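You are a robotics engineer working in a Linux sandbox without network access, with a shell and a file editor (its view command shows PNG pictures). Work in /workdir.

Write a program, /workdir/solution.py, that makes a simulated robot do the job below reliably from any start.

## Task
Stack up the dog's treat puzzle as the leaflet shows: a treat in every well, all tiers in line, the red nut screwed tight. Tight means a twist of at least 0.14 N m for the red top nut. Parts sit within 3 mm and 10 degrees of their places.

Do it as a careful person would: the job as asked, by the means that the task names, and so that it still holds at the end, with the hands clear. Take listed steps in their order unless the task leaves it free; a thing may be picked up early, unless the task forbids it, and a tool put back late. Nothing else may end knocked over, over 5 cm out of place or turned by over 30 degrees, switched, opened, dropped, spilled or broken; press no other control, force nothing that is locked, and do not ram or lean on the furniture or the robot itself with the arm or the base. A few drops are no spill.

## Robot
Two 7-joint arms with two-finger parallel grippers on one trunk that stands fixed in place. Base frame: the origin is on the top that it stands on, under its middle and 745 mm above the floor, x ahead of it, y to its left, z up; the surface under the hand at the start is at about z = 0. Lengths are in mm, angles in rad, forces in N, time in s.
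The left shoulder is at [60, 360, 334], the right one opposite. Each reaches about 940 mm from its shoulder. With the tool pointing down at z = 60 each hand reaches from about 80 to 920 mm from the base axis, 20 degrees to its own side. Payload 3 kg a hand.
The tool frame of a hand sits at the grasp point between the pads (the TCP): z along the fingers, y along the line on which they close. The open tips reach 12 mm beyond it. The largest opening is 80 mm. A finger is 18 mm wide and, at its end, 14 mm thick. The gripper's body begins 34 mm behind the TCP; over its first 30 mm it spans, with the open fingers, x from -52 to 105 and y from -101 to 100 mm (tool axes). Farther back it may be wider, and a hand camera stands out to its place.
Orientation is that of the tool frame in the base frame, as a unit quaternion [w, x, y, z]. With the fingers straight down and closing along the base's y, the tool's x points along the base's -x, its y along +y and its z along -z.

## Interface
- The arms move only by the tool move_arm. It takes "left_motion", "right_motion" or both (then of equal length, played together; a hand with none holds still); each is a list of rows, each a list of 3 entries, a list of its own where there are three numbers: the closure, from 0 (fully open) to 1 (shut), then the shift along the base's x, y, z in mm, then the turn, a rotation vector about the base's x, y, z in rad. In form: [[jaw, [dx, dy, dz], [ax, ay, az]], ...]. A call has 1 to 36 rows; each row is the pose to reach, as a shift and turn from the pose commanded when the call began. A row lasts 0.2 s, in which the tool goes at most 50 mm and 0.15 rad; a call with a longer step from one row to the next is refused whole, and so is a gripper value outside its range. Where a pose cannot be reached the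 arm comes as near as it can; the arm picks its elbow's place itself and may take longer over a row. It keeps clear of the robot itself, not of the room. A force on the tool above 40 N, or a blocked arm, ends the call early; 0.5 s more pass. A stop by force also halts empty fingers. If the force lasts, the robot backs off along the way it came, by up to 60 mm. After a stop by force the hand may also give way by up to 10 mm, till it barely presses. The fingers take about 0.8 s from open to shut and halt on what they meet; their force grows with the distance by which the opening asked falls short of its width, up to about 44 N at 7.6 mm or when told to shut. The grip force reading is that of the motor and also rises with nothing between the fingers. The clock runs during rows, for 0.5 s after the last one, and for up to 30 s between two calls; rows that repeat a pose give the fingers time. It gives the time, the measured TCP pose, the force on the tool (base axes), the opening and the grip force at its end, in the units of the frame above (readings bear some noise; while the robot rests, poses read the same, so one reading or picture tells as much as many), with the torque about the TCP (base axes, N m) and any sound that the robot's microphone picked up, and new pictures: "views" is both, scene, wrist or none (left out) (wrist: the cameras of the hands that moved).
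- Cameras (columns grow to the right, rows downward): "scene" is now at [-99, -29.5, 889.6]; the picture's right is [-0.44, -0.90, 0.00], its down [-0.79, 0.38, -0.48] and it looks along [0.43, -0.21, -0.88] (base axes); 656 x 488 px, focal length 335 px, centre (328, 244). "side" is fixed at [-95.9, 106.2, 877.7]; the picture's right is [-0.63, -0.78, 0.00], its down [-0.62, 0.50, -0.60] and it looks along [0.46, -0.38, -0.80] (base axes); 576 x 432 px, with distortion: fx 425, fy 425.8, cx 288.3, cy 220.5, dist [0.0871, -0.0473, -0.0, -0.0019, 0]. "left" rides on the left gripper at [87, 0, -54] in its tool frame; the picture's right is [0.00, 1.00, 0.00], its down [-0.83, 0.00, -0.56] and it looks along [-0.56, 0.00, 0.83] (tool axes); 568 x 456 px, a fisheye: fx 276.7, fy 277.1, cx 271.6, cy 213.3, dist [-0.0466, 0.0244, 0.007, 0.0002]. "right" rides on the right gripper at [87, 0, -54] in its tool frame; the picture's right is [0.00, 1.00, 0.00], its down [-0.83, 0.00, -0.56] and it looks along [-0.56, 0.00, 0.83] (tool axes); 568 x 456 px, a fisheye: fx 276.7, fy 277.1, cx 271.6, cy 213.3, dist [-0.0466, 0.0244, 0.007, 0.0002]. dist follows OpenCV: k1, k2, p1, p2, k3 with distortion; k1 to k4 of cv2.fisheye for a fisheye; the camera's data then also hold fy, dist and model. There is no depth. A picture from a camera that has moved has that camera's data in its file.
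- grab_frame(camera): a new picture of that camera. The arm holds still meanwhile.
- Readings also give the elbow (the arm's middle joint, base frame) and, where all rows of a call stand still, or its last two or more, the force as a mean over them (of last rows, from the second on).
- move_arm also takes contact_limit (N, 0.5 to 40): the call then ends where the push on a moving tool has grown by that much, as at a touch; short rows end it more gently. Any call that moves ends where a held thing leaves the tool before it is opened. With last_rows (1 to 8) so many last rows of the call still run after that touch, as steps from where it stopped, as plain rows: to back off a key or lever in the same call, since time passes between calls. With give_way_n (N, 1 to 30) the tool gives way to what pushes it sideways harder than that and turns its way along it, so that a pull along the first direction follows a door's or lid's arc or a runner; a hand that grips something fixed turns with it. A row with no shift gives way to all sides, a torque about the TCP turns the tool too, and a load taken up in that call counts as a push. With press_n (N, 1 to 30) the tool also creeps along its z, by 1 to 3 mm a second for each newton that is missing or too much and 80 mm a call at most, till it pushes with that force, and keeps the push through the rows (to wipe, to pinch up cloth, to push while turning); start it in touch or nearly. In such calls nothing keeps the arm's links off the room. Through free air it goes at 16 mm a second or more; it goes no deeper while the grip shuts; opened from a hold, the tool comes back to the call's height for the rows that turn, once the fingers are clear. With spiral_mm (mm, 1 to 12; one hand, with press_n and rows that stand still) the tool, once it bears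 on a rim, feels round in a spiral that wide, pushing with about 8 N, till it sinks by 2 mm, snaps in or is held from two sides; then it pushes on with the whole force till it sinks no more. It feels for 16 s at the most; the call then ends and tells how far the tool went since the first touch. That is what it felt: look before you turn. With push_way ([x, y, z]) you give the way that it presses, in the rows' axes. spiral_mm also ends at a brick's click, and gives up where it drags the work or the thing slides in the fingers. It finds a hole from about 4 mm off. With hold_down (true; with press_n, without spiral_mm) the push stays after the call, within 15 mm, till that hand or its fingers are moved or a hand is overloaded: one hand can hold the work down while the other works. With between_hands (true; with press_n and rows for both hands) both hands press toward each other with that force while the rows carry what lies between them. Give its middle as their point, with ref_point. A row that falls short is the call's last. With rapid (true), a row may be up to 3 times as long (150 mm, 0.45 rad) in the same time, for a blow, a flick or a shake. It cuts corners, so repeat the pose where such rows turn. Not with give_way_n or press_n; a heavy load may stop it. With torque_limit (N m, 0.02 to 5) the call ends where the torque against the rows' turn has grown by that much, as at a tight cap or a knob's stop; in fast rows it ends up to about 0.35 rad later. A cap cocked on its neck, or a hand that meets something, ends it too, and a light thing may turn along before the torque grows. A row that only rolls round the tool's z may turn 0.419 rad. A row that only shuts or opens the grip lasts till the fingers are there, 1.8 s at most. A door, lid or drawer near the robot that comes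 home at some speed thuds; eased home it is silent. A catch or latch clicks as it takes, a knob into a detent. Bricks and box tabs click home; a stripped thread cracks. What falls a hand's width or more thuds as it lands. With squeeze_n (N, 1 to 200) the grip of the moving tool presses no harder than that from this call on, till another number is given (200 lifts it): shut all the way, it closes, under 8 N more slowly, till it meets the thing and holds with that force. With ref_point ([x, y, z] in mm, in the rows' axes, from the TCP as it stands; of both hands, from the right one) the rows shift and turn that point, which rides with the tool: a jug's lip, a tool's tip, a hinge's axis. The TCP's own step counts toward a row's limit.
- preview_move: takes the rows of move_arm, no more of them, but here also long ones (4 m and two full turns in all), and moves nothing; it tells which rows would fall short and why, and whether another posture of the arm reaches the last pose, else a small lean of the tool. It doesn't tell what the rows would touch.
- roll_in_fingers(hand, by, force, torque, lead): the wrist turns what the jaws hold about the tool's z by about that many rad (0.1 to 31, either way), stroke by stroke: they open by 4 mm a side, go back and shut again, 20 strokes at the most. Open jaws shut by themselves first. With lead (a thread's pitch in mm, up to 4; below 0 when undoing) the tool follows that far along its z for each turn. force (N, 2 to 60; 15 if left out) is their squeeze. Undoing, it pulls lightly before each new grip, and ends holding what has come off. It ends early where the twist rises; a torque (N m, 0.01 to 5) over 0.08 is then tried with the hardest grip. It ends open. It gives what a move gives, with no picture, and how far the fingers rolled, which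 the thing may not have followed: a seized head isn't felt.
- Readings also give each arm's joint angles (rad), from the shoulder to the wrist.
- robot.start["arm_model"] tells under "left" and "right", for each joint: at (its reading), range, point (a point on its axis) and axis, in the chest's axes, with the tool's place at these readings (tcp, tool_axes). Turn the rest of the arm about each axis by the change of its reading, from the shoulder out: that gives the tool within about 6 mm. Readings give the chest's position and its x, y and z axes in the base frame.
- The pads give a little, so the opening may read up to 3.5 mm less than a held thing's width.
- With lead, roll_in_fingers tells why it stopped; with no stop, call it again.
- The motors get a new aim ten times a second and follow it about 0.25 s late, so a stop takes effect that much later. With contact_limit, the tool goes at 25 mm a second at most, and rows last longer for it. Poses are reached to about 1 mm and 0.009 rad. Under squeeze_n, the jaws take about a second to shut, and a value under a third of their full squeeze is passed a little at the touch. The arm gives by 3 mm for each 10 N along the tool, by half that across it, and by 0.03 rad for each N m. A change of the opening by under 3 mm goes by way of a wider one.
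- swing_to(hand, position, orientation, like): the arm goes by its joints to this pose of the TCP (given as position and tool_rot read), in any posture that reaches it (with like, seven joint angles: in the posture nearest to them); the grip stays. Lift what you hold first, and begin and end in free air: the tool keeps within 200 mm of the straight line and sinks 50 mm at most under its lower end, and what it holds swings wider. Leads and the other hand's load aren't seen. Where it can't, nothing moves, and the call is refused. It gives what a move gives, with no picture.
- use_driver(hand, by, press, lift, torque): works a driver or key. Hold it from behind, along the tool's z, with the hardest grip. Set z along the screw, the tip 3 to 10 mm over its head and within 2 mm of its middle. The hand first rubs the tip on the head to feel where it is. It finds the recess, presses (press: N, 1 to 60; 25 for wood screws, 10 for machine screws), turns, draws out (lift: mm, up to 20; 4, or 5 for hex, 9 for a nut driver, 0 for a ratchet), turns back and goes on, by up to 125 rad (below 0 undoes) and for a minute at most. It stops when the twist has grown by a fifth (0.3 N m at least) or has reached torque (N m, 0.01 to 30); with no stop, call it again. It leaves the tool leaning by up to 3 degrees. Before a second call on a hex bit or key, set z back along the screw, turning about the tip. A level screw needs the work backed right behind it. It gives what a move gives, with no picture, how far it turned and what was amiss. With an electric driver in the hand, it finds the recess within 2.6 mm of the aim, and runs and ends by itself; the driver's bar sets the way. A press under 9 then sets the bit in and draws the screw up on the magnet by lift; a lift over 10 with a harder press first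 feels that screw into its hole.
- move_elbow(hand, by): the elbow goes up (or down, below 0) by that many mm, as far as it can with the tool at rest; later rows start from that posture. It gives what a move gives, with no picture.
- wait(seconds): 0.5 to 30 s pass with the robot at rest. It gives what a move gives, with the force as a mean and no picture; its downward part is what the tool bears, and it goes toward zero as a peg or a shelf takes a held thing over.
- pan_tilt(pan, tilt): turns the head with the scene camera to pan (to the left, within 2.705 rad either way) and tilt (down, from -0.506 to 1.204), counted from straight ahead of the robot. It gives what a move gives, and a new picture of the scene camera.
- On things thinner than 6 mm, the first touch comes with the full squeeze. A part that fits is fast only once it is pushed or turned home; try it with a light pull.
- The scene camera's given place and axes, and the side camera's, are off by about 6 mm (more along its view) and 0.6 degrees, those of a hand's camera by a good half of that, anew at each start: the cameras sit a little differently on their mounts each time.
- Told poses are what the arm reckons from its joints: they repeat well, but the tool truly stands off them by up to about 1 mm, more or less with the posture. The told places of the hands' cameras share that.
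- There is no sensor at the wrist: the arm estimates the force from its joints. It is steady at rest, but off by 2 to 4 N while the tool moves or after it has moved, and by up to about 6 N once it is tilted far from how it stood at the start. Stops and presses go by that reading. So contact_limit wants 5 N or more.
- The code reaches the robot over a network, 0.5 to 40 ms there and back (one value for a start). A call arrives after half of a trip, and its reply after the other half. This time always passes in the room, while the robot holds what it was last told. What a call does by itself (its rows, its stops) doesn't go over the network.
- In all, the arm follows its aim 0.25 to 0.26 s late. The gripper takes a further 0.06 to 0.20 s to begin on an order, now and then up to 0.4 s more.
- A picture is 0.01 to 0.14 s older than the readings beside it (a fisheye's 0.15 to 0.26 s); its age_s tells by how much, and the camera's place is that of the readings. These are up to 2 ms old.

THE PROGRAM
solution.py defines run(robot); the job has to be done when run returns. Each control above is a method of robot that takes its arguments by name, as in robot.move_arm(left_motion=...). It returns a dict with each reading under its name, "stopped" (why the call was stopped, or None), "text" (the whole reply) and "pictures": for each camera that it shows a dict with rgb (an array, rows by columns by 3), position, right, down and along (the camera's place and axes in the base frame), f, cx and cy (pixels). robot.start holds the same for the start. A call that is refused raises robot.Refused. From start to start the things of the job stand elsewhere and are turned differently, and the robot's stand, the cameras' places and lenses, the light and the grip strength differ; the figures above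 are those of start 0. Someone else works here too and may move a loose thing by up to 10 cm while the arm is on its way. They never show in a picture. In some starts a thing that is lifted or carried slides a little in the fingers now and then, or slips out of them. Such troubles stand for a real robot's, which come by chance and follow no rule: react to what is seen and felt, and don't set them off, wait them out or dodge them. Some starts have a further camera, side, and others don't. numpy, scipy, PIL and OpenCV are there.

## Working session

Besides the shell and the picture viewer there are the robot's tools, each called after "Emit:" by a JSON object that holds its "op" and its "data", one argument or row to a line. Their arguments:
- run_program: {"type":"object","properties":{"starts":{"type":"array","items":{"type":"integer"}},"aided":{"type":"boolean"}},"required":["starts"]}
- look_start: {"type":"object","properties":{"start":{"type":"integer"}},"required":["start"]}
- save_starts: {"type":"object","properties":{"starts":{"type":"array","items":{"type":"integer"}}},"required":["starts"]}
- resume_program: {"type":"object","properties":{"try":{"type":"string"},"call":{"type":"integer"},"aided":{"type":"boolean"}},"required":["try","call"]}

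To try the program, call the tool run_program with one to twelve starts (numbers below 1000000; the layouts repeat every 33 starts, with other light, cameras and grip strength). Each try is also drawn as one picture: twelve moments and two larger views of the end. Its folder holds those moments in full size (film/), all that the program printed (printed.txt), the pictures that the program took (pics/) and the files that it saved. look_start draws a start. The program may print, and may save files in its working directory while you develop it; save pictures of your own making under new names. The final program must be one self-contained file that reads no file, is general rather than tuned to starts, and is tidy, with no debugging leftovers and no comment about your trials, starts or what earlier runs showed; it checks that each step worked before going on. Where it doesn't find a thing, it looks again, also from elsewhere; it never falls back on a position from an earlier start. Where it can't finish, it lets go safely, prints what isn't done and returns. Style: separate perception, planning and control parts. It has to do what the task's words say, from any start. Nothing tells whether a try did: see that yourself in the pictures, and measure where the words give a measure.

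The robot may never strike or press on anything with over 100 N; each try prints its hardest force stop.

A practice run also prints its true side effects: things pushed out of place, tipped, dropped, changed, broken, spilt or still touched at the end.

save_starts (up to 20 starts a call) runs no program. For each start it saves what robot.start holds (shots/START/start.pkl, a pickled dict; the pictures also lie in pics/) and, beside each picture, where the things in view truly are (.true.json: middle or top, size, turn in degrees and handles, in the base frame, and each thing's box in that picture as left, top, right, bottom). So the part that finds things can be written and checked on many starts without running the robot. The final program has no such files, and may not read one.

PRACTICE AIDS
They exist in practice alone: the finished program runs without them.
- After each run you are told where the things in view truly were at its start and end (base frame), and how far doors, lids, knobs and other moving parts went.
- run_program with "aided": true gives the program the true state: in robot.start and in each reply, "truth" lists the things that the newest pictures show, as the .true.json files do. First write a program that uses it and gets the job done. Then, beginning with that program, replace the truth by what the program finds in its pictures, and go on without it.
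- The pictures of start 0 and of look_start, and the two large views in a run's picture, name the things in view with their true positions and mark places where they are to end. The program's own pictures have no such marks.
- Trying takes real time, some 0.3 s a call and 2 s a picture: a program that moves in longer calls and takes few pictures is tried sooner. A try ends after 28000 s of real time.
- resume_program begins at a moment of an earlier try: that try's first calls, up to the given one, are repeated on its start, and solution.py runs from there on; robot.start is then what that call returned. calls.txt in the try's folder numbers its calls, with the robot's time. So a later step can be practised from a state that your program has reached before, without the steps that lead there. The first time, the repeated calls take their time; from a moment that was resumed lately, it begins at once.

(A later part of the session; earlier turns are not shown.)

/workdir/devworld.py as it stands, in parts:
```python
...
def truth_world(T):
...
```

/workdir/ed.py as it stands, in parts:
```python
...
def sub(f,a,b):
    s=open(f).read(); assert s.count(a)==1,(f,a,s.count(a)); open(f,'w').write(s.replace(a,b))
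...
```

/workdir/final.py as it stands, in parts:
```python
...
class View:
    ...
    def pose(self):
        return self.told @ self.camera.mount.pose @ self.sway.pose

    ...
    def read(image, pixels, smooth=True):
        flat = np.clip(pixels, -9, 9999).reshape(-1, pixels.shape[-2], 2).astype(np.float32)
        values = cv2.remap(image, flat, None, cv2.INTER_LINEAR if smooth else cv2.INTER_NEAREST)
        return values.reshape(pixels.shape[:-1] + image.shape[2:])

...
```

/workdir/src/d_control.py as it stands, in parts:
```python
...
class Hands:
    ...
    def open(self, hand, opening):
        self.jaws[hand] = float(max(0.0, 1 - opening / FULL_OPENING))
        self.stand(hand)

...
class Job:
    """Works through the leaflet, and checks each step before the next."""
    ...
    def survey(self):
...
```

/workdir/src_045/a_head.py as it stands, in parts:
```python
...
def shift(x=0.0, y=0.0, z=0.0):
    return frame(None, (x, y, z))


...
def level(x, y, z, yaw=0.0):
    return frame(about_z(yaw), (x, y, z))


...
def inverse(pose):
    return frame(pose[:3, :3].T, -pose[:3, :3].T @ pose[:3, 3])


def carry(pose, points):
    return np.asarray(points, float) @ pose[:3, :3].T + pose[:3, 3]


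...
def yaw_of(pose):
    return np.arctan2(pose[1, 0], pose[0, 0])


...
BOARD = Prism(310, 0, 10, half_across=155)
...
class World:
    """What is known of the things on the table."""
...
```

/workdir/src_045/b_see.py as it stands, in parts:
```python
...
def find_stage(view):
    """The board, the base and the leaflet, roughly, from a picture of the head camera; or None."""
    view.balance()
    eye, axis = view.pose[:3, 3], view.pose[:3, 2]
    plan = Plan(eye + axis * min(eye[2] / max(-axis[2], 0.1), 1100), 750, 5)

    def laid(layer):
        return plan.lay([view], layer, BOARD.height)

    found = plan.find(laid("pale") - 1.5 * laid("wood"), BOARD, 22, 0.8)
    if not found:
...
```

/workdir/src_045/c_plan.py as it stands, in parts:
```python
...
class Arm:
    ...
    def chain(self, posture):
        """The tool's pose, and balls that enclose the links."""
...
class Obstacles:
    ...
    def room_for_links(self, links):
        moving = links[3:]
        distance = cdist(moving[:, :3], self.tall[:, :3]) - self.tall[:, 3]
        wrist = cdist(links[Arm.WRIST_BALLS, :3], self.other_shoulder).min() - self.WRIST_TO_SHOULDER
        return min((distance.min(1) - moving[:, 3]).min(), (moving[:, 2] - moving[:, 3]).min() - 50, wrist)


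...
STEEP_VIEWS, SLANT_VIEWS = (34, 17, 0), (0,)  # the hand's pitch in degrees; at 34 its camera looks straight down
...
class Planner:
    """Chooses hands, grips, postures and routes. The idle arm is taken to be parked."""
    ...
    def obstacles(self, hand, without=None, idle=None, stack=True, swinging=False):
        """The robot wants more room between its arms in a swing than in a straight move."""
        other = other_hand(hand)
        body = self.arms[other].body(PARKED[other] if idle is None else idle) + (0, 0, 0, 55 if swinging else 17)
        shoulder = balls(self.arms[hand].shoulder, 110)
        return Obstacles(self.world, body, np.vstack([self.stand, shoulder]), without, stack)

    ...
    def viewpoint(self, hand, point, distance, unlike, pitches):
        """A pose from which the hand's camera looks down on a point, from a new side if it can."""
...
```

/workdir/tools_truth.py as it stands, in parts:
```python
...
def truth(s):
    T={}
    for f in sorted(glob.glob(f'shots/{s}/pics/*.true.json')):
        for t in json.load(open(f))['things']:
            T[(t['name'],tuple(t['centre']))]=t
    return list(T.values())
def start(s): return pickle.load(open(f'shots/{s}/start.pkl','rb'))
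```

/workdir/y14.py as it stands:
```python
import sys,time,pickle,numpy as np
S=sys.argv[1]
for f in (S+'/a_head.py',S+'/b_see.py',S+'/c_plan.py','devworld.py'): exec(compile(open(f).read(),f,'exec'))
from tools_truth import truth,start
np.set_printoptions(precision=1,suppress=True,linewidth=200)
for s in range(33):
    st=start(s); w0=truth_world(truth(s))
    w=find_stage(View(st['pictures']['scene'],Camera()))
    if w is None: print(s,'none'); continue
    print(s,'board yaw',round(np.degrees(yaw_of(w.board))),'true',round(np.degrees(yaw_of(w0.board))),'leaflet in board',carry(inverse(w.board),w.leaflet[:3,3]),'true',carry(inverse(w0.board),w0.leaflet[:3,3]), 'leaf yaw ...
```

```bash
cd /workdir; for s in src_023 src_026 src_028 src_029 src_032 src_035; do echo == $s; grep -n "OVERVIEWS =" -A1 $s/d_control.py; grep -n "return World" -B6 $s/b_see.py; done; ls runs | tail -5; cat devlog.py; cat build.sh
```

```text
== src_023
87:    OVERVIEWS = {"right": ((230, -20), (110, -170), (40, 0)), "left": ((-40, -120), (-10, 20), (-230, -20))}
88-
347-    paper = (plan.lay([view], "pale", 0.0) - plan.lay([view], "wood", 0.0)) * (off_board > 4)
348-    facing = np.arctan2(axis[1], axis[0]) - np.pi / 2
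349-    edges = plan.match(paper, lower_edge, 260, facing + np.radians(np.arange(-100, 101, 2)))
350-    leaflets = [(score + 2 * printed(view, pose), pose) for score, pose in plan.peaks(edges, 1.0, 60)]
351-    if not bases or not leaflets:
352-        return None
353:    return World(board, shift(z=BOARD.height) @ bases[0][1], max(leaflets, key=lambda pair: pair[0])[1])
== src_026
87:    OVERVIEWS = {"right": ((230, -20), (110, -170), (40, 0)), "left": ((-40, -120), (-10, 20), (-230, -20))}
88-
348-    paper = (plan.lay([view], "pale", 0.0) - plan.lay([view], "wood", 0.0)) * (off_board > 4)
349-    facing = np.arctan2(axis[1], axis[0]) - np.pi / 2
350-    edges = plan.match(paper, lower_edge, 260, facing + np.radians(np.arange(-100, 101, 2)))
351-    leaflets = [(score + 2 * printed(view, pose), pose) for score, pose in plan.peaks(edges, 1.0, 60)]
352-    if not bases or not leaflets:
353-        return None
354:    return World(board, shift(z=BOARD.height) @ bases[0][1], max(leaflets, key=lambda pair: pair[0])[1])
== src_028
87:    OVERVIEWS = {"right": ((230, -20), (110, -170), (40, 0)), "left": ((-40, -120), (-10, 20), (-230, -20))}
88-
348-    paper = (plan.lay([view], "pale", 0.0) - plan.lay([view], "wood", 0.0)) * (off_board > 4)
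349-    facing = np.arctan2(axis[1], axis[0]) - np.pi / 2
350-    edges = plan.match(paper, lower_edge, 260, facing + np.radians(np.arange(-100, 101, 2)))
351-    leaflets = [(score + 2 * printed(view, pose), pose) for score, pose in plan.peaks(edges, 1.0, 60)]
352-    if not bases or not leaflets:
353-        return None
354:    return World(board, shift(z=BOARD.height) @ bases[0][1], max(leaflets, key=lambda pair: pair[0])[1])
== src_029
87:    OVERVIEWS = {"right": ((230, -20), (110, -170), (40, 0)), "left": ((-40, -120), (-10, 20), (-230, -20))}
88-
348-    paper = (plan.lay([view], "pale", 0.0) - plan.lay([view], "wood", 0.0)) * (off_board > 4)
349-    facing = np.arctan2(axis[1], axis[0]) - np.pi / 2
350-    edges = plan.match(paper, lower_edge, 260, facing + np.radians(np.arange(-100, 101, 2)))
351-    leaflets = [(score + 2 * printed(view, pose), pose) for score, pose in plan.peaks(edges, 1.0, 60)]
352-    if not bases or not leaflets:
353-        return None
354:    return World(board, shift(z=BOARD.height) @ bases[0][1], max(leaflets, key=lambda pair: pair[0])[1])
== src_032
87:    OVERVIEWS = {"right": ((230, -20), (110, -170), (40, 0)), "left": ((-40, -120), (-10, 20), (-230, -20))}
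88-
348-    paper = (plan.lay([view], "pale", 0.0) - plan.lay([view], "wood", 0.0)) * (off_board > 4)
349-    facing = np.arctan2(axis[1], axis[0]) - np.pi / 2
350-    edges = plan.match(paper, lower_edge, 260, facing + np.radians(np.arange(-100, 101, 2)))
351-    leaflets = [(score + 2 * printed(view, pose), pose) for score, pose in plan.peaks(edges, 1.0, 60)]
352-    if not bases or not leaflets:
353-        return None
354:    return World(board, shift(z=BOARD.height) @ bases[0][1], max(leaflets, key=lambda pair: pair[0])[1])
== src_035
88:    OVERVIEWS = {"right": ((230, -20), (110, -170), (40, 0)), "left": ((-40, -120), (-10, 20), (-230, -20))}
89-
348-    paper = (plan.lay([view], "pale", 0.0) - plan.lay([view], "wood", 0.0)) * (off_board > 4)
349-    facing = np.arctan2(axis[1], axis[0]) - np.pi / 2
350-    edges = plan.match(paper, lower_edge, 260, facing + np.radians(np.arange(-100, 101, 2)))
351-    leaflets = [(score + 2 * printed(view, pose), pose) for score, pose in plan.peaks(edges, 1.0, 60)]
352-    if not bases or not leaflets:
353-        return None
354:    return World(board, shift(z=BOARD.height) @ bases[0][1], max(leaflets, key=lambda pair: pair[0])[1])
045_start132
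045_start133
045_start134
045_start135
045_start136


# ---- development only ----
import pickle as _pickle, time as _time, traceback as _tb
_REPLAY=None; _SEEN=[]; _EXP=None
class _Logged:
    """Logs the calls; the first ones may be played back from an earlier log."""
    def __init__(s,robot,replay=None):
        s._r=robot; s.Refused=robot.Refused; s.replay=replay or []; s.start=replay[0][2] if replay else robot.start
        s.log=[('start',{},s.start)]; s.truth=s.start.get('truth'); s.clock=0
    def __getattr__(s,name):
        def call(**k):
            if len(s.log)<len(s.replay):
                n,k0,o=s.replay[len(s.log)]
                if n!=name: raise SystemExit(f'replay differs at {len(s.log)}: log has {n}, program calls {name}')
                s.log.append((n,k0,o))
                if isinstance(o,tuple): raise s.Refused(o[1])
            else:
                try: o=getattr(s._r,name)(**k)
                except s.Refused as e:
                    s.log.append((name,k,('refused',str(e)))); print(f'   !{len(s.log)-1} refused',name,str(e)[:160]); raise
                s.log+=_slim([(name,k,o)])
                if o.get('stopped') and not any(x in str(o['stopped']) for x in ('as much as was asked','it sank','rose to the')): print(f'   !{len(s.log)-1}',name,str(o['stopped'])[:110])
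            if o.get('truth'): s.truth=o['truth']
            s.clock=o.get('clock',s.clock)
            return o
        return call
_TRACE=[]; _SHORT=[]
def _say(short,*long):
    _TRACE.append(' '.join(map(str,long))); _SHORT.append(short)
    if _LOUD: print(*long)
_LOUD=False
def _trace(r):
    f=lambda v:'['+' '.join(f'{x:.1f}' for x in v)+']'
    def wrap_(name,after):
        g=getattr(Job,name)
        def h(self,*a,**k):
            o=g(self,*a,**k); after(self,o,*a); return o
        setattr(Job,name,h)
    def took(j,o,pick):
        _say(not j.world.load and 'p' or not pick.to_seat and 'r' or '',f'{len(r.log)-1} t{r.clock:.0f} take {pick.part.kind} {j.busy[0]} {f(pick.part.pose[:3,3])} tilt {np.degrees(tilt_of(pick.part.pose)):.0f}','' if j.world.load else 'REPLAN','' if pick.to_seat else 'RELAY')
    def seated(j,o,step):
        e=''
        if r.truth:
            T=[t for t in r.truth if step.kind in t['name'].split()]; B=[t for t in r.truth if t['name']=='puzzle base']
            if T and B:
                s=j.world.seat(step)[:3,3]; t=min(T,key=lambda t:np.linalg.norm(t['centre']-s)); b=B[0]
                d=carry(inverse(level(*b['centre'][:2],10,np.radians(b['yaw']))),t['centre']); d[0]-=step.x*np.sign(d[0]*step.x); d[2]-=step.z
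                e=f"true off {f(d)} tilt {t['tilt']}"+(f" yaw {wrap(t['yaw']-b['yaw'],180):.0f}" if SHAPES[step.kind].half else '')
        _say((f'{np.hypot(*d[:2]):.1f}' if e else step.kind[0])+'.' if o else 'MEND',f'{len(r.log)-1} t{r.clock:.0f}   check {step.kind} {o} {_SEEN.pop() if _SEEN else ""} {e}'); _SEEN.clear()
    wrap_("take",took); wrap_('check_treat',seated); wrap_('check_on_post',seated)
    wrap_('drag',lambda j,o,part,st:print(f'{len(r.log)-1} t{r.clock:.0f} dragged {part.kind} by {f(st.way)} now {f(part.pose[:3,3])}'))
    G=globals(); g1,g2=G['fit_treat_in_well'],G['fit_on_post']
    def h1(views,seat):
        o=g1(views,seat); _SEEN.append(f'{len(views)}v '+('none' if o is None else f((inverse(seat)@o)[:2,3]))); return o
    def h2(kind,views,seat):
        o=g2(kind,views,seat); _SEEN.append(f'{len(views)}v '+('none' if o is None else f([*(inverse(seat)@o)[:3,3],np.degrees(turn_between(seat,o)[2])]))); return o
    G['fit_treat_in_well'],G['fit_on_post']=h1,h2
    wrap_('survey',lambda j,o:_say(f'S{len(j.world.parts)}',f'{len(r.log)-1} t{r.clock:.0f} survey',len(j.world.parts),'parts; mounts',*[f(j.hands.cameras[h].mount.pose[:3,3]) for h in HANDS]))
def _slim(log):
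    return [(n,k,{**o,'text':o.get('text') if n!='wait' else '','pictures':{c:{**p,'rgb':None} for c,p in (o.get('pictures') or {}).items()}} if isinstance(o,dict) else o) for n,k,o in log]
def _load(run):
    import glob,json
    L=_pickle.load(open(f'/workdir/runs/{run}/log.pkl','rb')); F={}
    dirs=[run]+L[0][1].get('before',[])
    for d in dirs:
        for f in sorted(glob.glob(f'/workdir/runs/{d}/pics/*.json')):
            if 'true' in f: continue
            j=json.load(open(f)); F.setdefault((f.split('_')[-1][:-5],tuple(j['position']),tuple(j['along']),j.get('age_s')),f[:-4]+'png')
    for n,k,o in L:
        if isinstance(o,dict):
            for c,p in o['pictures'].items():
                f=F.get((c,tuple(p['position']),tuple(p['along']),p.get('age_s'))) or f'/workdir/runs/{dirs[-1]}/pics/000_{c}.png'
                p['rgb']=cv2.imread(f)[...,::-1].copy(); p['file']=f
    return L
_run=run
def run(robot,replay=None):
    if _REPLAY: replay=_load(_REPLAY[0])[:_REPLAY[1]+1]
    r=_Logged(robot,replay); t=_time.time(); _trace(r)
    if _EXP: _EXP(r)
    if _REPLAY: r.log[0][1]['before']=[_REPLAY[0]]+replay[0][1].get('before',[])
    try: _run(r)
    finally:
        if type(robot).__name__!='Off': _pickle.dump(_slim(r.log),open('log.pkl','wb'))
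        if type(robot).__name__!='Off': open('trace.txt','w').write('\n'.join(_TRACE)+'\n')
        print(*filter(None,_SHORT))
        import resource; print('MB',resource.getrusage(0).ru_maxrss//1024,'real',round(_time.time()-t),'s; cpu',round(_time.process_time()),'calls',len(r.log))
#!/bin/bash
# build.sh [final] | build.sh RUN CALL
cd /workdir
cat src/a_head.py src/b_see.py src/c_plan.py src/d_control.py > final.py
if [ "$1" = final ]; then cp final.py solution.py; else cat final.py devlog.py > solution.py; fi
if [ -n "$2" ]; then echo "_REPLAY=('$1',$2)" >> solution.py; fi
if [ -n "$EXP" ]; then cat $EXP >> solution.py; fi
python3 -m py_compile solution.py
```

```bash
cd /workdir; grep -h survey runs/0{29,32,35}_*/trace.txt | cut -c1-110; ls runs/035_start113; cat t_survey.py | head -40; cat exp1.py | head -30
```

```text
calls.txt
film
film.png
pics
printed.txt
solution.py
import sys,time,numpy as np,glob,pickle
for f in ('src/a_head.py','src/b_see.py','devworld.py','devsee.py'): exec(compile(open(f).read(),f,'exec'))
np.set_printoptions(precision=1,suppress=True,linewidth=200)
def survey(run):
    L=load(run); cams={c:Camera() for c in ('scene','left','right')}
    w=find_stage(View(L[0][2]['pictures']['scene'],cams['scene']))
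    E=[e for e in pics(L) if e['cam']!='scene']; O=[e for e in E if e['pic']['position'][2]>240]; V=[mkview(e,cams) for e in O]
    ok=settle_stage(w,V); find_parts(w,V); return L,cams,w,E,O,V,ok
if __name__=='__main__':
  runs=sorted(glob.glob('runs/01[34]_*'))
  for run in eval('runs'+sys.argv[1]):
    t=time.time(); L,cams,w,E,O,V,ok=survey(run[5:])
    from tools_truth import truth; T=truth_world(truth(int(run.split('start')[1])%33))
    e=lambda a,b:f"{(a-b)[:2,3]} {np.degrees(wrap(yaw_of(a)-yaw_of(b),np.pi)):.1f}"
    print(run[9:],len(V),ok,'board',e(w.board,T.board),'base',e(w.base,T.base),'leaf',e(w.leaflet,T.leaflet),'mounts',cams['left'].mount.pose[:3,3],cams['right'].mount.pose[:3,3],f'{time.time()-t:.0f}s')
    out=[]
    for p in T.parts:
        c=[q for q in w.parts if q.kind==p.kind and apart(q.pose,p.pose)<15]
        if not c: out.append(f'MISS-{p.kind}{p.pose[:2,3]}'); continue
        q=c[0]; w.parts.remove(q); a,b=np.degrees([tilt_of(p.pose),min(tilt_of(q.pose),np.pi-tilt_of(q.pose))])
        out.append(f"{p.kind[:3]} {np.linalg.norm((p.pose-q.pose)[:3,3]):.1f}"+(f" t{a:.0f}>{b:.0f}" if max(a,b)>1 else ''))
    print('   ',', '.join(out),*[f'EXTRA-{q.kind}{q.pose[:2,3]}' for q in w.parts],flush=True)

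def _EXP(r):
    key=round(r.start['right_position'][0]); G=globals()
    which=_KEYS[key]; print('experiment',which)
    S=leaflet_steps(); I=Job.__init__
    f=lambda v:'['+' '.join(f'{x:.1f}' for x in v)+']'
    def steps(l):
        def init(s,robot): I(s,robot); s.steps=l
        Job.__init__=init
    def truth(j,name):
        j.hands.picture(j.busy); t=[t for t in r.truth if name in t['name']]
        return [(x['centre'],x['tilt'],x['yaw'],x['foot_top_z']) for x in t][:1]
    def slip(j):
        h=j.world.load.hand; j.hands.open(h,j.hands.opening(h)+12); j.hands.stand(h,3); j.hands.shut(h,20); print('   (slip injected)'); j.check_hold()
    if which=='nudge':
        steps(S[:5]); offs=[(4,0),(0,4),(-3,-3),(3,-3)]; F=Job.fill_well; W=G['fit_well']
        def fill(s,step,tool,view):
            o=offs.pop(0) if offs else (0,0); G['fit_well']=lambda v,seat:W(v,seat)@shift(*o)
            try: F(s,step,tool,view)
            finally: G['fit_well']=W
            if len(offs)==1: HANDLING[TREAT]=Handling(4.5,200); print('hard squeeze from now')
        Job.fill_well=fill
    if which=='slab':
        steps([S[2],S[5],S[8]]); n=[0]; SD=Job.slide_down; T=Job.take; P=Job.put_on_post
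        def slide(s,hand,tool):
            SD(s,hand,tool); n[0]+=1
            if n[0]==1:
                b=s.world.base; s.hands.move(hand,b@level(0,0,1,0.22)@inverse(b)@s.hands.tool(hand)); print('   (twist injected)')
        def take(s,pick):
            T(s,pick)grep: runs/029_*/trace.txt: No such file or directory
grep: runs/032_*/trace.txt: No such file or directory
grep: runs/035_*/trace.txt: No such file or directory
```

```bash
cd /workdir; cat > y15.py <<'E'
import sys,time,pickle,numpy as np
S='src'
for f in (S+'/a_head.py',S+'/c_plan.py','devworld.py'): exec(compile(open(f).read(),f,'exec'))
from tools_truth import truth,start
np.set_printoptions(precision=0,suppress=True,linewidth=200)
import matplotlib
E
python3 -c "import matplotlib" ; cat > y15.py <<'E'
import sys,time,pickle,numpy as np
S='src'
for f in (S+'/a_head.py',S+'/c_plan.py','devworld.py'): exec(compile(open(f).read(),f,'exec'))
from tools_truth import truth,start
np.set_printoptions(precision=0,suppress=True,linewidth=200)
pts=[]
for s in range(33):
    w=truth_world(truth(s))
    for p in w.parts: pts.append((*carry(inverse(w.board),p.pose[:3,3])[:2],p.kind=='treat'))
pts=np.array(pts); print(len(pts)); 
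for k in (0,1):
    q=pts[pts[:,2]==k]; print(k,np.percentile(q[:,:2],[0,2,10,50,90,98,100],axis=0).T)
print(BOARD.half,BOARD.half_across,BOARD.radius)
OV={"right": ((230, -20), (110, -170), (40, 0)), "left": ((-40, -120), (-10, 20), (-230, -20))}
for s in (0,23,29):
    st=start(s); w=truth_world(truth(s)); w.parts=[]; P=Planner(st,w)
    for sign in (1,-1):
        for hand,spots in OV.items():
            sides=[]
            for x,y in spots:
                r=P.viewpoint(hand,carry(w.board,(sign*x,sign*y,0)),310,sides,STEEP_VIEWS)
                if r is None: print(s,sign,hand,(x,y),None); continue
                sides.append(yaw_of(r.poses[0])+np.pi)
                print(s,sign,hand,(sign*x,sign*y),'cost %.1f'%r.cost,'tool',carry(inverse(w.board),r.poses[0][:3,3]),'tilt %.0f'%np.degrees(np.arccos(-r.poses[0][2,2])),'links %.0f'%P.obstacles(hand).room_for_links(P.arms[hand].chain(r.posture)[1]))
E
python3 y15.py
```

```text
429
0 [[-351. -323. -283.   35.  321.  342.  347.]
 [-215. -204. -164.   49.  102.  128.  143.]]
1 [[-351. -333. -264.   -2.  259.  328.  349.]
 [-219. -214. -201.  -83.  104.  140.  150.]]
310 155 0
0 1 right (230, -20) cost 0.5 tool [260.  10. 217.] tilt 34 links 42
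0 1 right (110, -170) cost 1.1 tool [ 140. -200.  217.] tilt 34 links 42
0 1 right (40, 0) cost 0.8 tool [  4.  21. 217.] tilt 34 links 42
0 1 left (-40, -120) cost 0.7 tool [ -4. -99. 217.] tilt 34 links 42
0 1 left (-10, 20) cost 0.6 tool [-50.  31. 217.] tilt 34 links 42
0 1 left (-230, -20) cost 1.0 tool [-236.    3.  220.] tilt 17 links 42
0 -1 right (-230, 20) cost 2.2 tool [-146.   -2.  203.] tilt 0 links 42
0 -1 right (-110, 170) cost 0.8 tool [-70. 159. 217.] tilt 34 links 42
0 -1 right (-40, 0) cost 0.9 tool [-29.  40. 217.] tilt 34 links 42
0 -1 left (40, 120) cost 0.6 tool [ -2. 120. 217.] tilt 34 links 42
0 -1 left (10, -20) cost 0.7 tool [ 40.  10. 217.] tilt 34 links 42
0 -1 left (230, 20) cost 2.3 tool [194.  -1. 217.] tilt 34 links 42
23 1 right (230, -20) cost 0.5 tool [260.  10. 217.] tilt 34 links 42
23 1 right (110, -170) cost 1.5 tool [ 146. -191.  217.] tilt 34 links 42
23 1 right (40, 0) cost 1.1 tool [115.  43. 203.] tilt 0 links 42
23 1 left (-40, -120) cost 0.6 tool [-76. -99. 217.] tilt 34 links 42
23 1 left (-10, 20) cost 0.5 tool [ 30.   9. 217.] tilt 34 links 42
23 1 left (-230, -20) cost 1.1 tool [-224.    3.  220.] tilt 17 links 42
23 -1 right (230, -20) None
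23 -1 right (-110, 170) cost 1.0 tool [-74. 149. 217.] tilt 34 links 42
23 -1 right (-40, 0) cost 0.8 tool [-29.  40. 217.] tilt 34 links 42
23 -1 left (40, 120) cost 0.6 tool [ 76. 141. 217.] tilt 34 links 42
23 -1 left (10, -20) cost 0.6 tool [-30.  -9. 217.] tilt 34 links 42
23 -1 left (230, 20) cost 1.3 tool [187.  95. 203.] tilt 0 links 42
29 1 right (230, -20) cost 0.5 tool [266.   1. 217.] tilt 34 links 42
29 1 right (110, -170) cost 1.3 tool [ 140. -200.  217.] tilt 34 links 42
29 1 right (40, 0) cost 0.9 tool [ 19.  36. 217.] tilt 34 links 42
29 1 left (-40, -120) None
29 1 left (-10, 20) cost 0.7 tool [-50.  31. 217.] tilt 34 links 42
29 1 left (-230, -20) cost 0.8 tool [-200.   10.  217.] tilt 34 links 42
29 -1 right (-230, 20) cost 1.2 tool [-194.   41.  217.] tilt 34 links 42
29 -1 right (-110, 170) cost 1.2 tool [-26. 148. 203.] tilt 0 links 42
29 -1 right (-40, 0) cost 1.8 tool [-40.  42. 217.] tilt 34 links 42
29 -1 left (40, 120) cost 0.6 tool [ -0. 131. 217.] tilt 34 links 42
29 -1 left (10, -20) cost 0.7 tool [ 40.  10. 217.] tilt 34 links 42
29 -1 left (230, 20) cost 2.3 tool [190.   9. 217.] tilt 34 links 42Traceback (most recent call last):
  File "<string>", line 1, in <module>
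    import matplotlib
ModuleNotFoundError: No module named 'matplotlib'
```

```bash
cd /workdir; for r in 023 026 028 029 032 035; do echo -n "$r: "; grep -ho "^S[0-9]*" runs/${r}_*/printed.txt | tr '\n' ' '; echo; done; ls runs | cut -c1-3 | uniq -c | tr '\n' ' '; head -30 runs/035_start114/calls.txt | cut -c1-200; git -C /workdir log 2>/dev/null | head -3
```

```text
023: S13 S13 S13 S13 S13 S13 S13 S13 
026: S13 S13 S13 S13 S13 S13 S13 S13 
028: S13 S13 S13 S13 S13 S13 S13 S13 S13 S13 S13 S13 
029: 
032: 
035: 
      1 002       1 004       1 005       1 006       1 007       1 008       1 009       1 010       1 011       1 012       2 013      10 014       4 015       1 016       1 017       1 018       4 019       4 020       4 021       8 022       8 023       8 024       4 025       8 026       1 027      12 028      12 029       2 030       8 031      12 032       4 033       2 034      12 035       1 036       1 037       1 038       1 039       1 040       1 041       1 042       1 043       1 044      12 045 1 3.3 s swing_to
2 6.1 s swing_to
3 7.1 s wait
4 7.1 s grab_frame
5 8.1 s move_arm
6 12.1 s swing_to
7 13.1 s wait
8 13.1 s grab_frame
9 15.2 s swing_to
10 16.2 s wait
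11 16.2 s grab_frame
12 21.1 s swing_to
13 22.2 s wait
14 22.2 s grab_frame
15 24.6 s swing_to
16 25.6 s wait
17 25.6 s grab_frame
18 29.8 s swing_to
19 34.5 s swing_to
20 35.5 s wait
21 35.5 s grab_frame
22 41.4 s swing_to
23 42.4 s wait
24 42.4 s grab_frame
25 44.5 s swing_to
26 45.5 s wait
27 45.5 s grab_frame
28 49.9 s swing_to
29 50.9 s wait
30 51.0 s grab_frame
```

```bash
cd /workdir; cat devsee.py; cat t_collect.py | head -30; sed -n 420,649p src/b_see.py
```

```text
from lg import *
def qpose(p,q): return frame(Rotation.from_quat([*q[1:],q[0]]).as_matrix(),p)
def mkview(e,cams):
    c=e['cam']; st=e['state']
    return View(e['pic'],cams[c]) if c=='scene' else View(e['pic'],cams[c],qpose(st[c+'_position'],st[c+'_tool_rot']),st[c+'_opening'])
def draw(view,bodies,scale=2,box=None,layer=None):
    im=view.rgb[...,::-1] if layer is None else cv2.cvtColor((np.clip(view.layer(layer),0,1)*255).astype(np.uint8),cv2.COLOR_GRAY2BGR)
    im=cv2.resize(np.where(view.clear[...,None]>0,im,im//2),None,fx=scale,fy=scale,interpolation=cv2.INTER_CUBIC)
    for b in bodies:
        for shape,place,layer in b.pieces:
            for name,P,t,o in prism_edges(shape,b.pose@place,view.pose[:3,3],layer,3):
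                for u in (view.project(P)+.5)*scale-.5:
                    if 0<=u[0]<im.shape[1] and 0<=u[1]<im.shape[0]: cv2.circle(im,tuple((u*16).astype(int).tolist()),10,(0,255,0),-1,cv2.LINE_AA,4)
    if box is not None:
        c,r=box; u=(view.project(c)*scale).astype(int); im=cv2.getRectSubPix(im,(2*r,2*r),tuple(map(float,u)))
    return im
from rp import *
import pickle
run=sys.argv[1]; m=boot(run); S={}; out=[]
def pv(v): return dict(rgb=v.rgb,told=v.told,focal=v.focal,centre=v.centre,fisheye=v.fisheye,white=v.white,opening=v.opening,tool=v.tool,clear=v.clear,mount=v.camera.mount.pose)
def pin(r,part,views): S['pick']=[pv(v) for v in views]; S['pose']=part.pose.copy(); S['held']=[]
def held(r,part,view,before): S['held'].append(pv(view))
def tk(r,j,pick):
    if r: S['kin']=j.world.load.in_hand.copy()
def go(r,j,pose,seated): S['T']=j.hands.tool(j.busy); S['seat']=pose
def well(r,world,view,seat):
    b=[t for t in m.R.truth if t['name']=='puzzle base'][0]; B=m.level(*b['centre'][:2],10,np.radians(b['yaw']))
    w=min([m.carry(B,(s*53,0,seat[2,3]-10)) for s in (1,-1)],key=lambda p:np.linalg.norm(p-seat[:3,3]))
    t=np.array(min([t for t in m.R.truth if 'treat' in t['name']],key=lambda t:np.linalg.norm(t['centre']-w))['centre'],float)
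    out.append({**S,'after':pv(view),'true':t-w,'hand':m.JOB.busy,'run':run,'post':world.solids()[2:4] and world.base.copy(),'slab':world.top_slab() and world.top_slab().kind})
hook(m,'pinpoint',pin); hook(m,'fit_held',held); hook(m,'take',tk,m.Job); hook(m,'fit_treat_in_well',well); hook(m,'let_go',go,m.Job)
play(m,None); pickle.dump(out,open(f'v/tr_{run}.pkl','wb'))
        radii = (0.2 * radius, 0.5 * radius, 0.8 * radius, radius + 4.5)
        rings = np.multiply.outer(radii, Prism(0, 1, 0).outline(0.3)[0])
        points = carry(pose, rings + (x, 0, np.sign(facing) * shape.height / 2))
        if abs(facing) > 0.3 and view.sees(points).mean() > 0.9:
            light = view.layer("light", view.project(points))
            darker = np.median(light[3]) - np.percentile(light[:3], 25)
            vote += facing * marked_side * (2 * ramp(darker, 0.1, 0.4) - 1)
    return vote


def resting_bodies(world, kind, guess):
    """The part near a guess as it would lie flat, and as it would lean on the board's edge or lie on its side."""
    shape, middle, steps = SHAPES[kind], guess[:3, 3], np.eye(3)[:2]
    outward = unit(np.r_[world.off_board(middle + steps) - world.off_board(middle - steps), 0])
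    off_board = world.off_board(carry(guess, shape.outline(4)[0]))
    floors = {BOARD.height * (off_board < 0).any(), BOARD.height * (world.off_board(middle) < 6)}
    askew = []
    if np.abs(off_board).min() < 8:
        angles = (0.12, 0.28) if shape.half else (0.42, 0.6)
        leaning = [leaning_body(world, kind, guess, outward, angle) for angle in angles]
        askew += [body for body in leaning if Part(kind, body.pose).foot < 5]
    if not shape.half:
        floor = float(world.support(middle))
        floors = floors | {floor} if floor < 25 else {floor}
        yaws = np.arctan2(outward[1], outward[0]) + np.radians(np.arange(-75, 76, 30))
        askew += [part_body(kind, level(*middle[:2], floor + shape.radius, yaw) @ frame(about_y(np.pi / 2)))
                  for yaw in yaws]
    return [part_body(kind, level(*middle[:2], z + shape.height / 2, yaw_of(guess))) for z in floors], askew


def tumbled_bodies(kind, guess, views):
    """The part at any height and in any attitude, where its colour shows in all the pictures.
    Each body comes from a random search that narrows down on the best of its draws."""
    shape, dice = SHAPES[kind], np.random.default_rng(0)
    rims = shape.rims(14 if shape.half else 8)
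    starts = [(roll, 0, 0) for roll in (0, 0.5, -0.5, 1.1, -1.1, 1.57)] + [(0, 0.8, 0), (0, -0.8, 0)]
    if not shape.half:
        starts = [about_z(yaw)[:, 0] * tilt for tilt in (0.4, 1.1) for yaw in np.arange(6) * np.pi / 3]
    bodies = []
    for start in starts:
        axes = about_z(yaw_of(guess))
        mean, spread = np.r_[guess[:2, 3], 45, 0, 0, 0], np.array([20, 20, 25, 0.08, 0.3, 0.3])
        for _ in range(10):
            draws = dice.normal(mean, spread, (150, 6))
            points = rims @ (axes @ turn(draws[:, 3:]) @ turn(start)).transpose(0, 2, 1) + draws[:, None, :3]
            score = sum(np.maximum(view.layer(kind, view.project(points)), 0.3 * ~view.sees(points)) for view in views)
            best = draws[np.argsort((score * (points[..., 2] > -2)).sum(1))[-20:]]
            mean, spread = best.mean(0), 0.3 * spread + 0.8 * best.std(0)
        pose = frame(axes @ turn(mean[3:]) @ turn(start), mean[:3])
        bodies.append(part_body(kind, pose, (20, 20, 20, 0.4, 0.4, 0.4)))
    return bodies


def sights_of(world, part, views):
    """The views, with what may hide a part masked out."""
    return [view.without(world.occluders(part, view.pose[:3, 3])) for view in views]


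def examine(world, kind, guess, views):
    """The best fit of a part near a guess. Of fits that are about as good, the simpler one wins."""
    shape = SHAPES[kind]

    def best_of(bodies, searches=(9, 6, 4, 3, 2)):
        for body in bodies:
            body.views = sights_of(world, Part(kind, body.pose), views)
            fit([body], [], searches)
        best = max(bodies, key=lambda body: body.quality)
        if (marks_agree(shape, best.pose, views) or best.pose[:3, 2] @ guess[:3, 2]) < 0:
            best.pose, best.belief = turned_over(best.pose), turned_over(best.belief)
            fit([best], [], searches)
        return best

    flat, askew = resting_bodies(world, kind, guess)
    best = flat = best_of(flat)
    askew = best_of(askew + [part_body(kind, guess, spread_of(guess))])
    if askew.quality > 1.08 * flat.quality:
        best = askew
    if best.quality < 0.75 and len(views) > 1:
        searches = (14, 14, 10, 10, 7, 5, 3) * bool(shape.half) + (9, 7, 7, 5, 5, 4, 3, 2)
        tumbled = best_of(tumbled_bodies(kind, guess, flat.views), searches)
        near = apart(tumbled.pose, guess) < shape.half + shape.radius + 8
        if near and tumbled.quality > best.quality + (0.1 if shape.half else 0.2):
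            best = tumbled
    return best


def find_parts(world, views, kinds=("teal", "orange", "purple", "yellow", "red", "treat")):
    """Adds to the world the loose parts that it lacks, as far as these pictures show them."""
    plan = Plan(world.board[:2, 3], 560, 2.5)
    for kind in kinds:
        shape = SHAPES[kind]
        if not world.lacking(kind):
            continue
        floor = world.ground if shape.half else world.support
        masks = [open_ground(world, view, kind) for view in views]
        image = plan.lay(views, kind, floor(plan.points) + shape.height * 0.65, masks)
        found = []
        for score, guess in plan.find(image, shape, 8, 0.2, 2 * world.lacking(kind) + 1):
            part = Part(kind, raised(guess, floor(guess[:3, 3]) + shape.height / 2))
            part.views = best_views(world, part, views)
            if part.views:
                body = examine(world, kind, part.pose, part.views)
                part.pose = body.pose
                found += [(body.quality + score + 0.05 * len(part.views), part)] * int(body.quality > 0.3)
        for _, part in sorted(found, key=lambda pair: -pair[0]):
            alone = all(np.linalg.norm((part.pose - other.pose)[:3, 3]) > 14 for other in world.parts)
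            if world.lacking(kind) and alone:
                world.parts.append(part)


def best_views(world, part, views, count=4):
    """The nearest views that show a part."""
    around = part.pose[:3, 3] + np.array([(0, 0, 0), (9, 0, 0), (-9, 0, 0), (0, 9, 0), (0, -9, 0)])
    showing = [view for view, sight in zip(views, sights_of(world, part, views)) if sight.sees(around).mean() > 0.5]
    return sorted(showing, key=lambda view: np.linalg.norm((view.pose - part.pose)[:3, 3]))[:count]


# ---- following things while the job goes on ----

def follow_parts(world, view, target=None):
    """Refits the loose parts near the camera, and looks for those that are not where they were.
    A target that is not found any more is struck off."""
    missing = []
    for part in world.loose():
        if part is not target and np.linalg.norm(part.pose[:3, 3] - view.pose[:3, 3]) > 300:
            continue
        body = part_body(part.kind, part.pose, spread_of(part.pose))
        fit([body], sights_of(world, part, [view]), (12, 8, 5, 3, 2))
        if body.seen < 0.4 and part is not target:
            continue
        if body.quality < 0.25:
            missing.append(part)
            continue
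        part.views = [view] + part.views[-3:] * int(apart(body.pose, part.pose) < 5)
        if part is target:
            body = examine(world, part.kind, body.pose, part.views)
        else:
            fit([body], sights_of(world, part, part.views), (3, 2))
        part.pose = body.pose
    world.parts = [part for part in world.parts if part not in missing]
    find_parts(world, [view])
    for part in missing:
        if part is not target and world.lacking(part.kind) > (target in missing and part.kind == target.kind):
            world.parts.append(part)


def follow_stack(world, views):
    """Refits the base from its plate and from the top of the stack. Returns whether it was seen."""
    slab, before = world.top_slab(), world.base
    shape, layer = (slab.shape, slab.kind) if slab else (PLATE, "dark")
    for searches in ((6, 4, 3, 2, 2), (14, 10, 6, 4, 3, 2, 2)):
        slabs = [(part.shape, part.pose) for part in world.parts if part.shape.half]
        top = base = base_body(world.base, bare=slab is None)
        base.views = [view.without(world.post() + slabs) for view in views]
        if slab:
            top = part_body(slab.kind, slab.pose)
            top.views = [view.without(world.post()) for view in views]
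        top.spread[2] = 0.6
        fit([base, top] if slab else [base], [], searches)
        if top.quality > 0.3 and top.seen > 0.2:
            yaw = yaw_of(base.pose)
            if slab and (base.quality < 0.55 or base.seen < 0.4):
                yaw = yaw_of(world.base) + turn_between(slab.pose, top.pose)[2]
            world.move_base(level(*top.pose[:2, 3], world.base[2, 3], yaw))
            if slab:
                slab.pose = at_height(top.pose, slab.pose[2, 3])
            return True
        plan = Plan(world.base[:2, 3], 160, 2.5)
        height = slab.pose[2, 3] + shape.height / 2 if slab else BOARD.height + 15
        for _, found in plan.find(plan.lay(views[-1:], layer, height), shape, 10, 0.35):
            yaw = yaw_of(world.base) + wrap(yaw_of(found) - yaw_of(world.base), np.pi)
            world.move_base(level(*found[:2, 3], world.base[2, 3], yaw))
    world.move_base(before)
    return False


def pinpoint(part, views):
    """Refits a part's place from the pictures of one approach, which share the arm's own error."""
    body = part_body(part.kind, part.pose, (5, 5, 0.6, 0.001, 0.001, 0.05 if part.shape.half else 0.001))
    fit([body], views, (3, 2, 2))
    if body.quality > 0.3:
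        part.pose = body.pose


def follow_load(load, view):
    """Refits how the load sits between the fingers. One picture cannot tell how far off a small
    part is, so one that has slid no longer counts as sitting true."""
    slab = bool(load.part.shape.half)
    spread = (6, 1.5, 3, 0.005, 0.1, 0.01) if slab else (5, 2, 0.01, 0.001, 0.001, 0.001)
    near, far = (part_body(load.part.kind, view.tool @ load.in_hand, spread, view.tool[:3, :3]) for _ in range(2))
    fit([near], [view], (6, 4, 3, 2))
    fit([far], [view], (25, 16, 10, 6, 4, 3, 2))
    body = far if far.quality > near.quality + 0.1 else near
    if body.quality < 0.3:
        return
    seen = inverse(view.tool) @ body.pose
    if slab or abs(seen[0, 3] - load.in_hand[0, 3]) > 3.5:
        load.in_hand, load.square, load.sightings = seen, load.square and slab, []
        return
    load.sightings.append(seen)
    load.in_hand = load.in_hand + (seen - load.in_hand) / (len(load.sightings) + np.array([[1], [0], [1], [1]]))


def fit_disc(views, seat, radius, z, layer):
    """The seat, shifted to where the pictures show a level disc at height z over it; or None."""
    body = Body([(Prism(0, radius, 0.01), shift(z=z), layer)], seat, (5, 5, 0.01, 0.001, 0.001, 0.001))
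    fit([body], views, (8, 6, 4, 3, 2))
    return body.pose if body.quality > 0.55 else None


def fit_well(views, seat):
    """A treat's seat, refitted from the rim of its well."""
    found = fit_disc(views, seat, WELL_RADIUS, WELL_DEPTH - TREAT.height / 2, "shade")
    return seat if found is None or apart(found, seat) > 3 else found


def fit_treat_in_well(views, seat):
    """The pose of the treat that lies flat in a well, or None."""
    return fit_disc(views, seat, TREAT.radius - 0.6, TREAT.height / 2, "light")


def fit_on_post(kind, views, seat):
    """The pose of a slab or the nut that sits on the post, at whatever height and twist; or None."""
    twists = (0, 0.25, -0.25) if SHAPES[kind].half else (0,)
    bodies = [part_body(kind, seat @ level(0, 0, z, twist), (0.5, 0.5, 6, 0.001, 0.001, 0.3))
              for z, twist in product((0, 6, 12), twists)]
    for body in bodies:
        fit([body], views, (7, 5, 3, 2))
    body = max(bodies, key=lambda body: body.quality)
    return body.pose if body.quality > 0.35 and apart(body.pose, seat) < 4 else None
```

```bash
cd /workdir; python3 - <<'E'
from ed import *
sub(B,'''    """The board, the base and the leaflet, roughly, from a picture of the head camera; or None."""''','''    """The board, the base and the leaflet, roughly, from a picture of the head camera; or None.
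    The board's y points toward the leaflet."""''')
sub(B,'''    return World(board, shift(z=BOARD.height) @ bases[0][1], max(leaflets, key=lambda pair: pair[0])[1])
''','''    leaflet = max(leaflets, key=lambda pair: pair[0])[1]
    if carry(inverse(board), leaflet[:3, 3])[1] < 0:
        board = board @ level(0, 0, 0, np.pi)
    return World(board, shift(z=BOARD.height) @ bases[0][1], leaflet)
''')
E
grep -n "board" src/a_head.py src/b_see.py | grep -v '"""' | cut -c1-170; ./build.sh; python3 y14.py src | awk '{print $1,$4}' | tr '\n' ';'
```

```text
src/a_head.py:178:# The board's frame lies in the middle of its top.
src/a_head.py:238:    board: np.ndarray
src/a_head.py:249:    def off_board(self, points):
src/a_head.py:251:        return BOARD.outside(carry(inverse(self.board), points))
src/a_head.py:254:        return np.where(self.off_board(points) < margin, BOARD.height, 0.0)
src/b_see.py:97:    def balance(self, board=None):
src/b_see.py:99:        if board is None:
src/b_see.py:102:            points = carry(board, np.mgrid[-295:296:8, -140:141:8, :1].reshape(3, -1).T)
src/b_see.py:109:            low, high = np.percentile(brightness, (70, 95) if board is None else (45, 90))
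src/b_see.py:256:def board_body(pose):
src/b_see.py:339:    board = shift(z=BOARD.height) @ found[0][1]
src/b_see.py:340:    view.balance(board)
src/b_see.py:341:    off_board = BOARD.outside(carry(inverse(board), plan.points))
src/b_see.py:342:    bases = plan.find(plan.lay([view], "dark", BOARD.height + 15), PLATE, 20, 0.4, allowed=off_board < -45)
src/b_see.py:349:    paper = (plan.lay([view], "pale", 0.0) - plan.lay([view], "wood", 0.0)) * (off_board > 4)
src/b_see.py:356:    if carry(inverse(board), leaflet[:3, 3])[1] < 0:
src/b_see.py:357:        board = board @ level(0, 0, 0, np.pi)
src/b_see.py:358:    return World(board, shift(z=BOARD.height) @ bases[0][1], leaflet)
src/b_see.py:374:        view.balance(world.board)
src/b_see.py:375:    board, base, leaflet = board_body(world.board), base_body(world.base), leaflet_body(world.leaflet)
src/b_see.py:376:    fit([board, base, leaflet], views, (30, 22, 15, 10, 7))
src/b_see.py:377:    world.board, world.base, world.leaflet = board.pose, base.pose, leaflet.pose
src/b_see.py:380:    fit([board, base, *parts], views, (7, 5, 4, 3, 2, 2), cameras=True)
src/b_see.py:384:    world.board, world.base, world.leaflet, world.parts = board.pose, base.pose, leaflet.pose, []
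src/b_see.py:437:    outward = unit(np.r_[world.off_board(middle + steps) - world.off_board(middle - steps), 0])
src/b_see.py:438:    off_board = world.off_board(carry(guess, shape.outline(4)[0]))
src/b_see.py:439:    floors = {BOARD.height * (off_board < 0).any(), BOARD.height * (world.off_board(middle) < 6)}
src/b_see.py:441:    if np.abs(off_board).min() < 8:
src/b_see.py:512:    plan = Plan(world.board[:2, 3], 560, 2.5)
0 -45;1 -45;2 -45;3 -45;4 -45;5 -45;6 -45;7 -45;8 -45;9 -45;10 -45;11 -45;12 -45;13 -45;14 -45;15 -45;16 -45;17 -45;18 -45;19 -45;20 -45;21 -45;22 -45;23 -45;24 -45;25 -45;26 -45;27 -45;28 -45;29 -45;30 -45;31 -45;32 -45;
```

```bash
cd /workdir; cat > exp9.py <<'E'

def _EXP(r):
    def work(self):
        self.survey(); self.steps=[]
    Job.work=work
E
EXP=exp9.py ./build.sh
```

```text
(no output)
```

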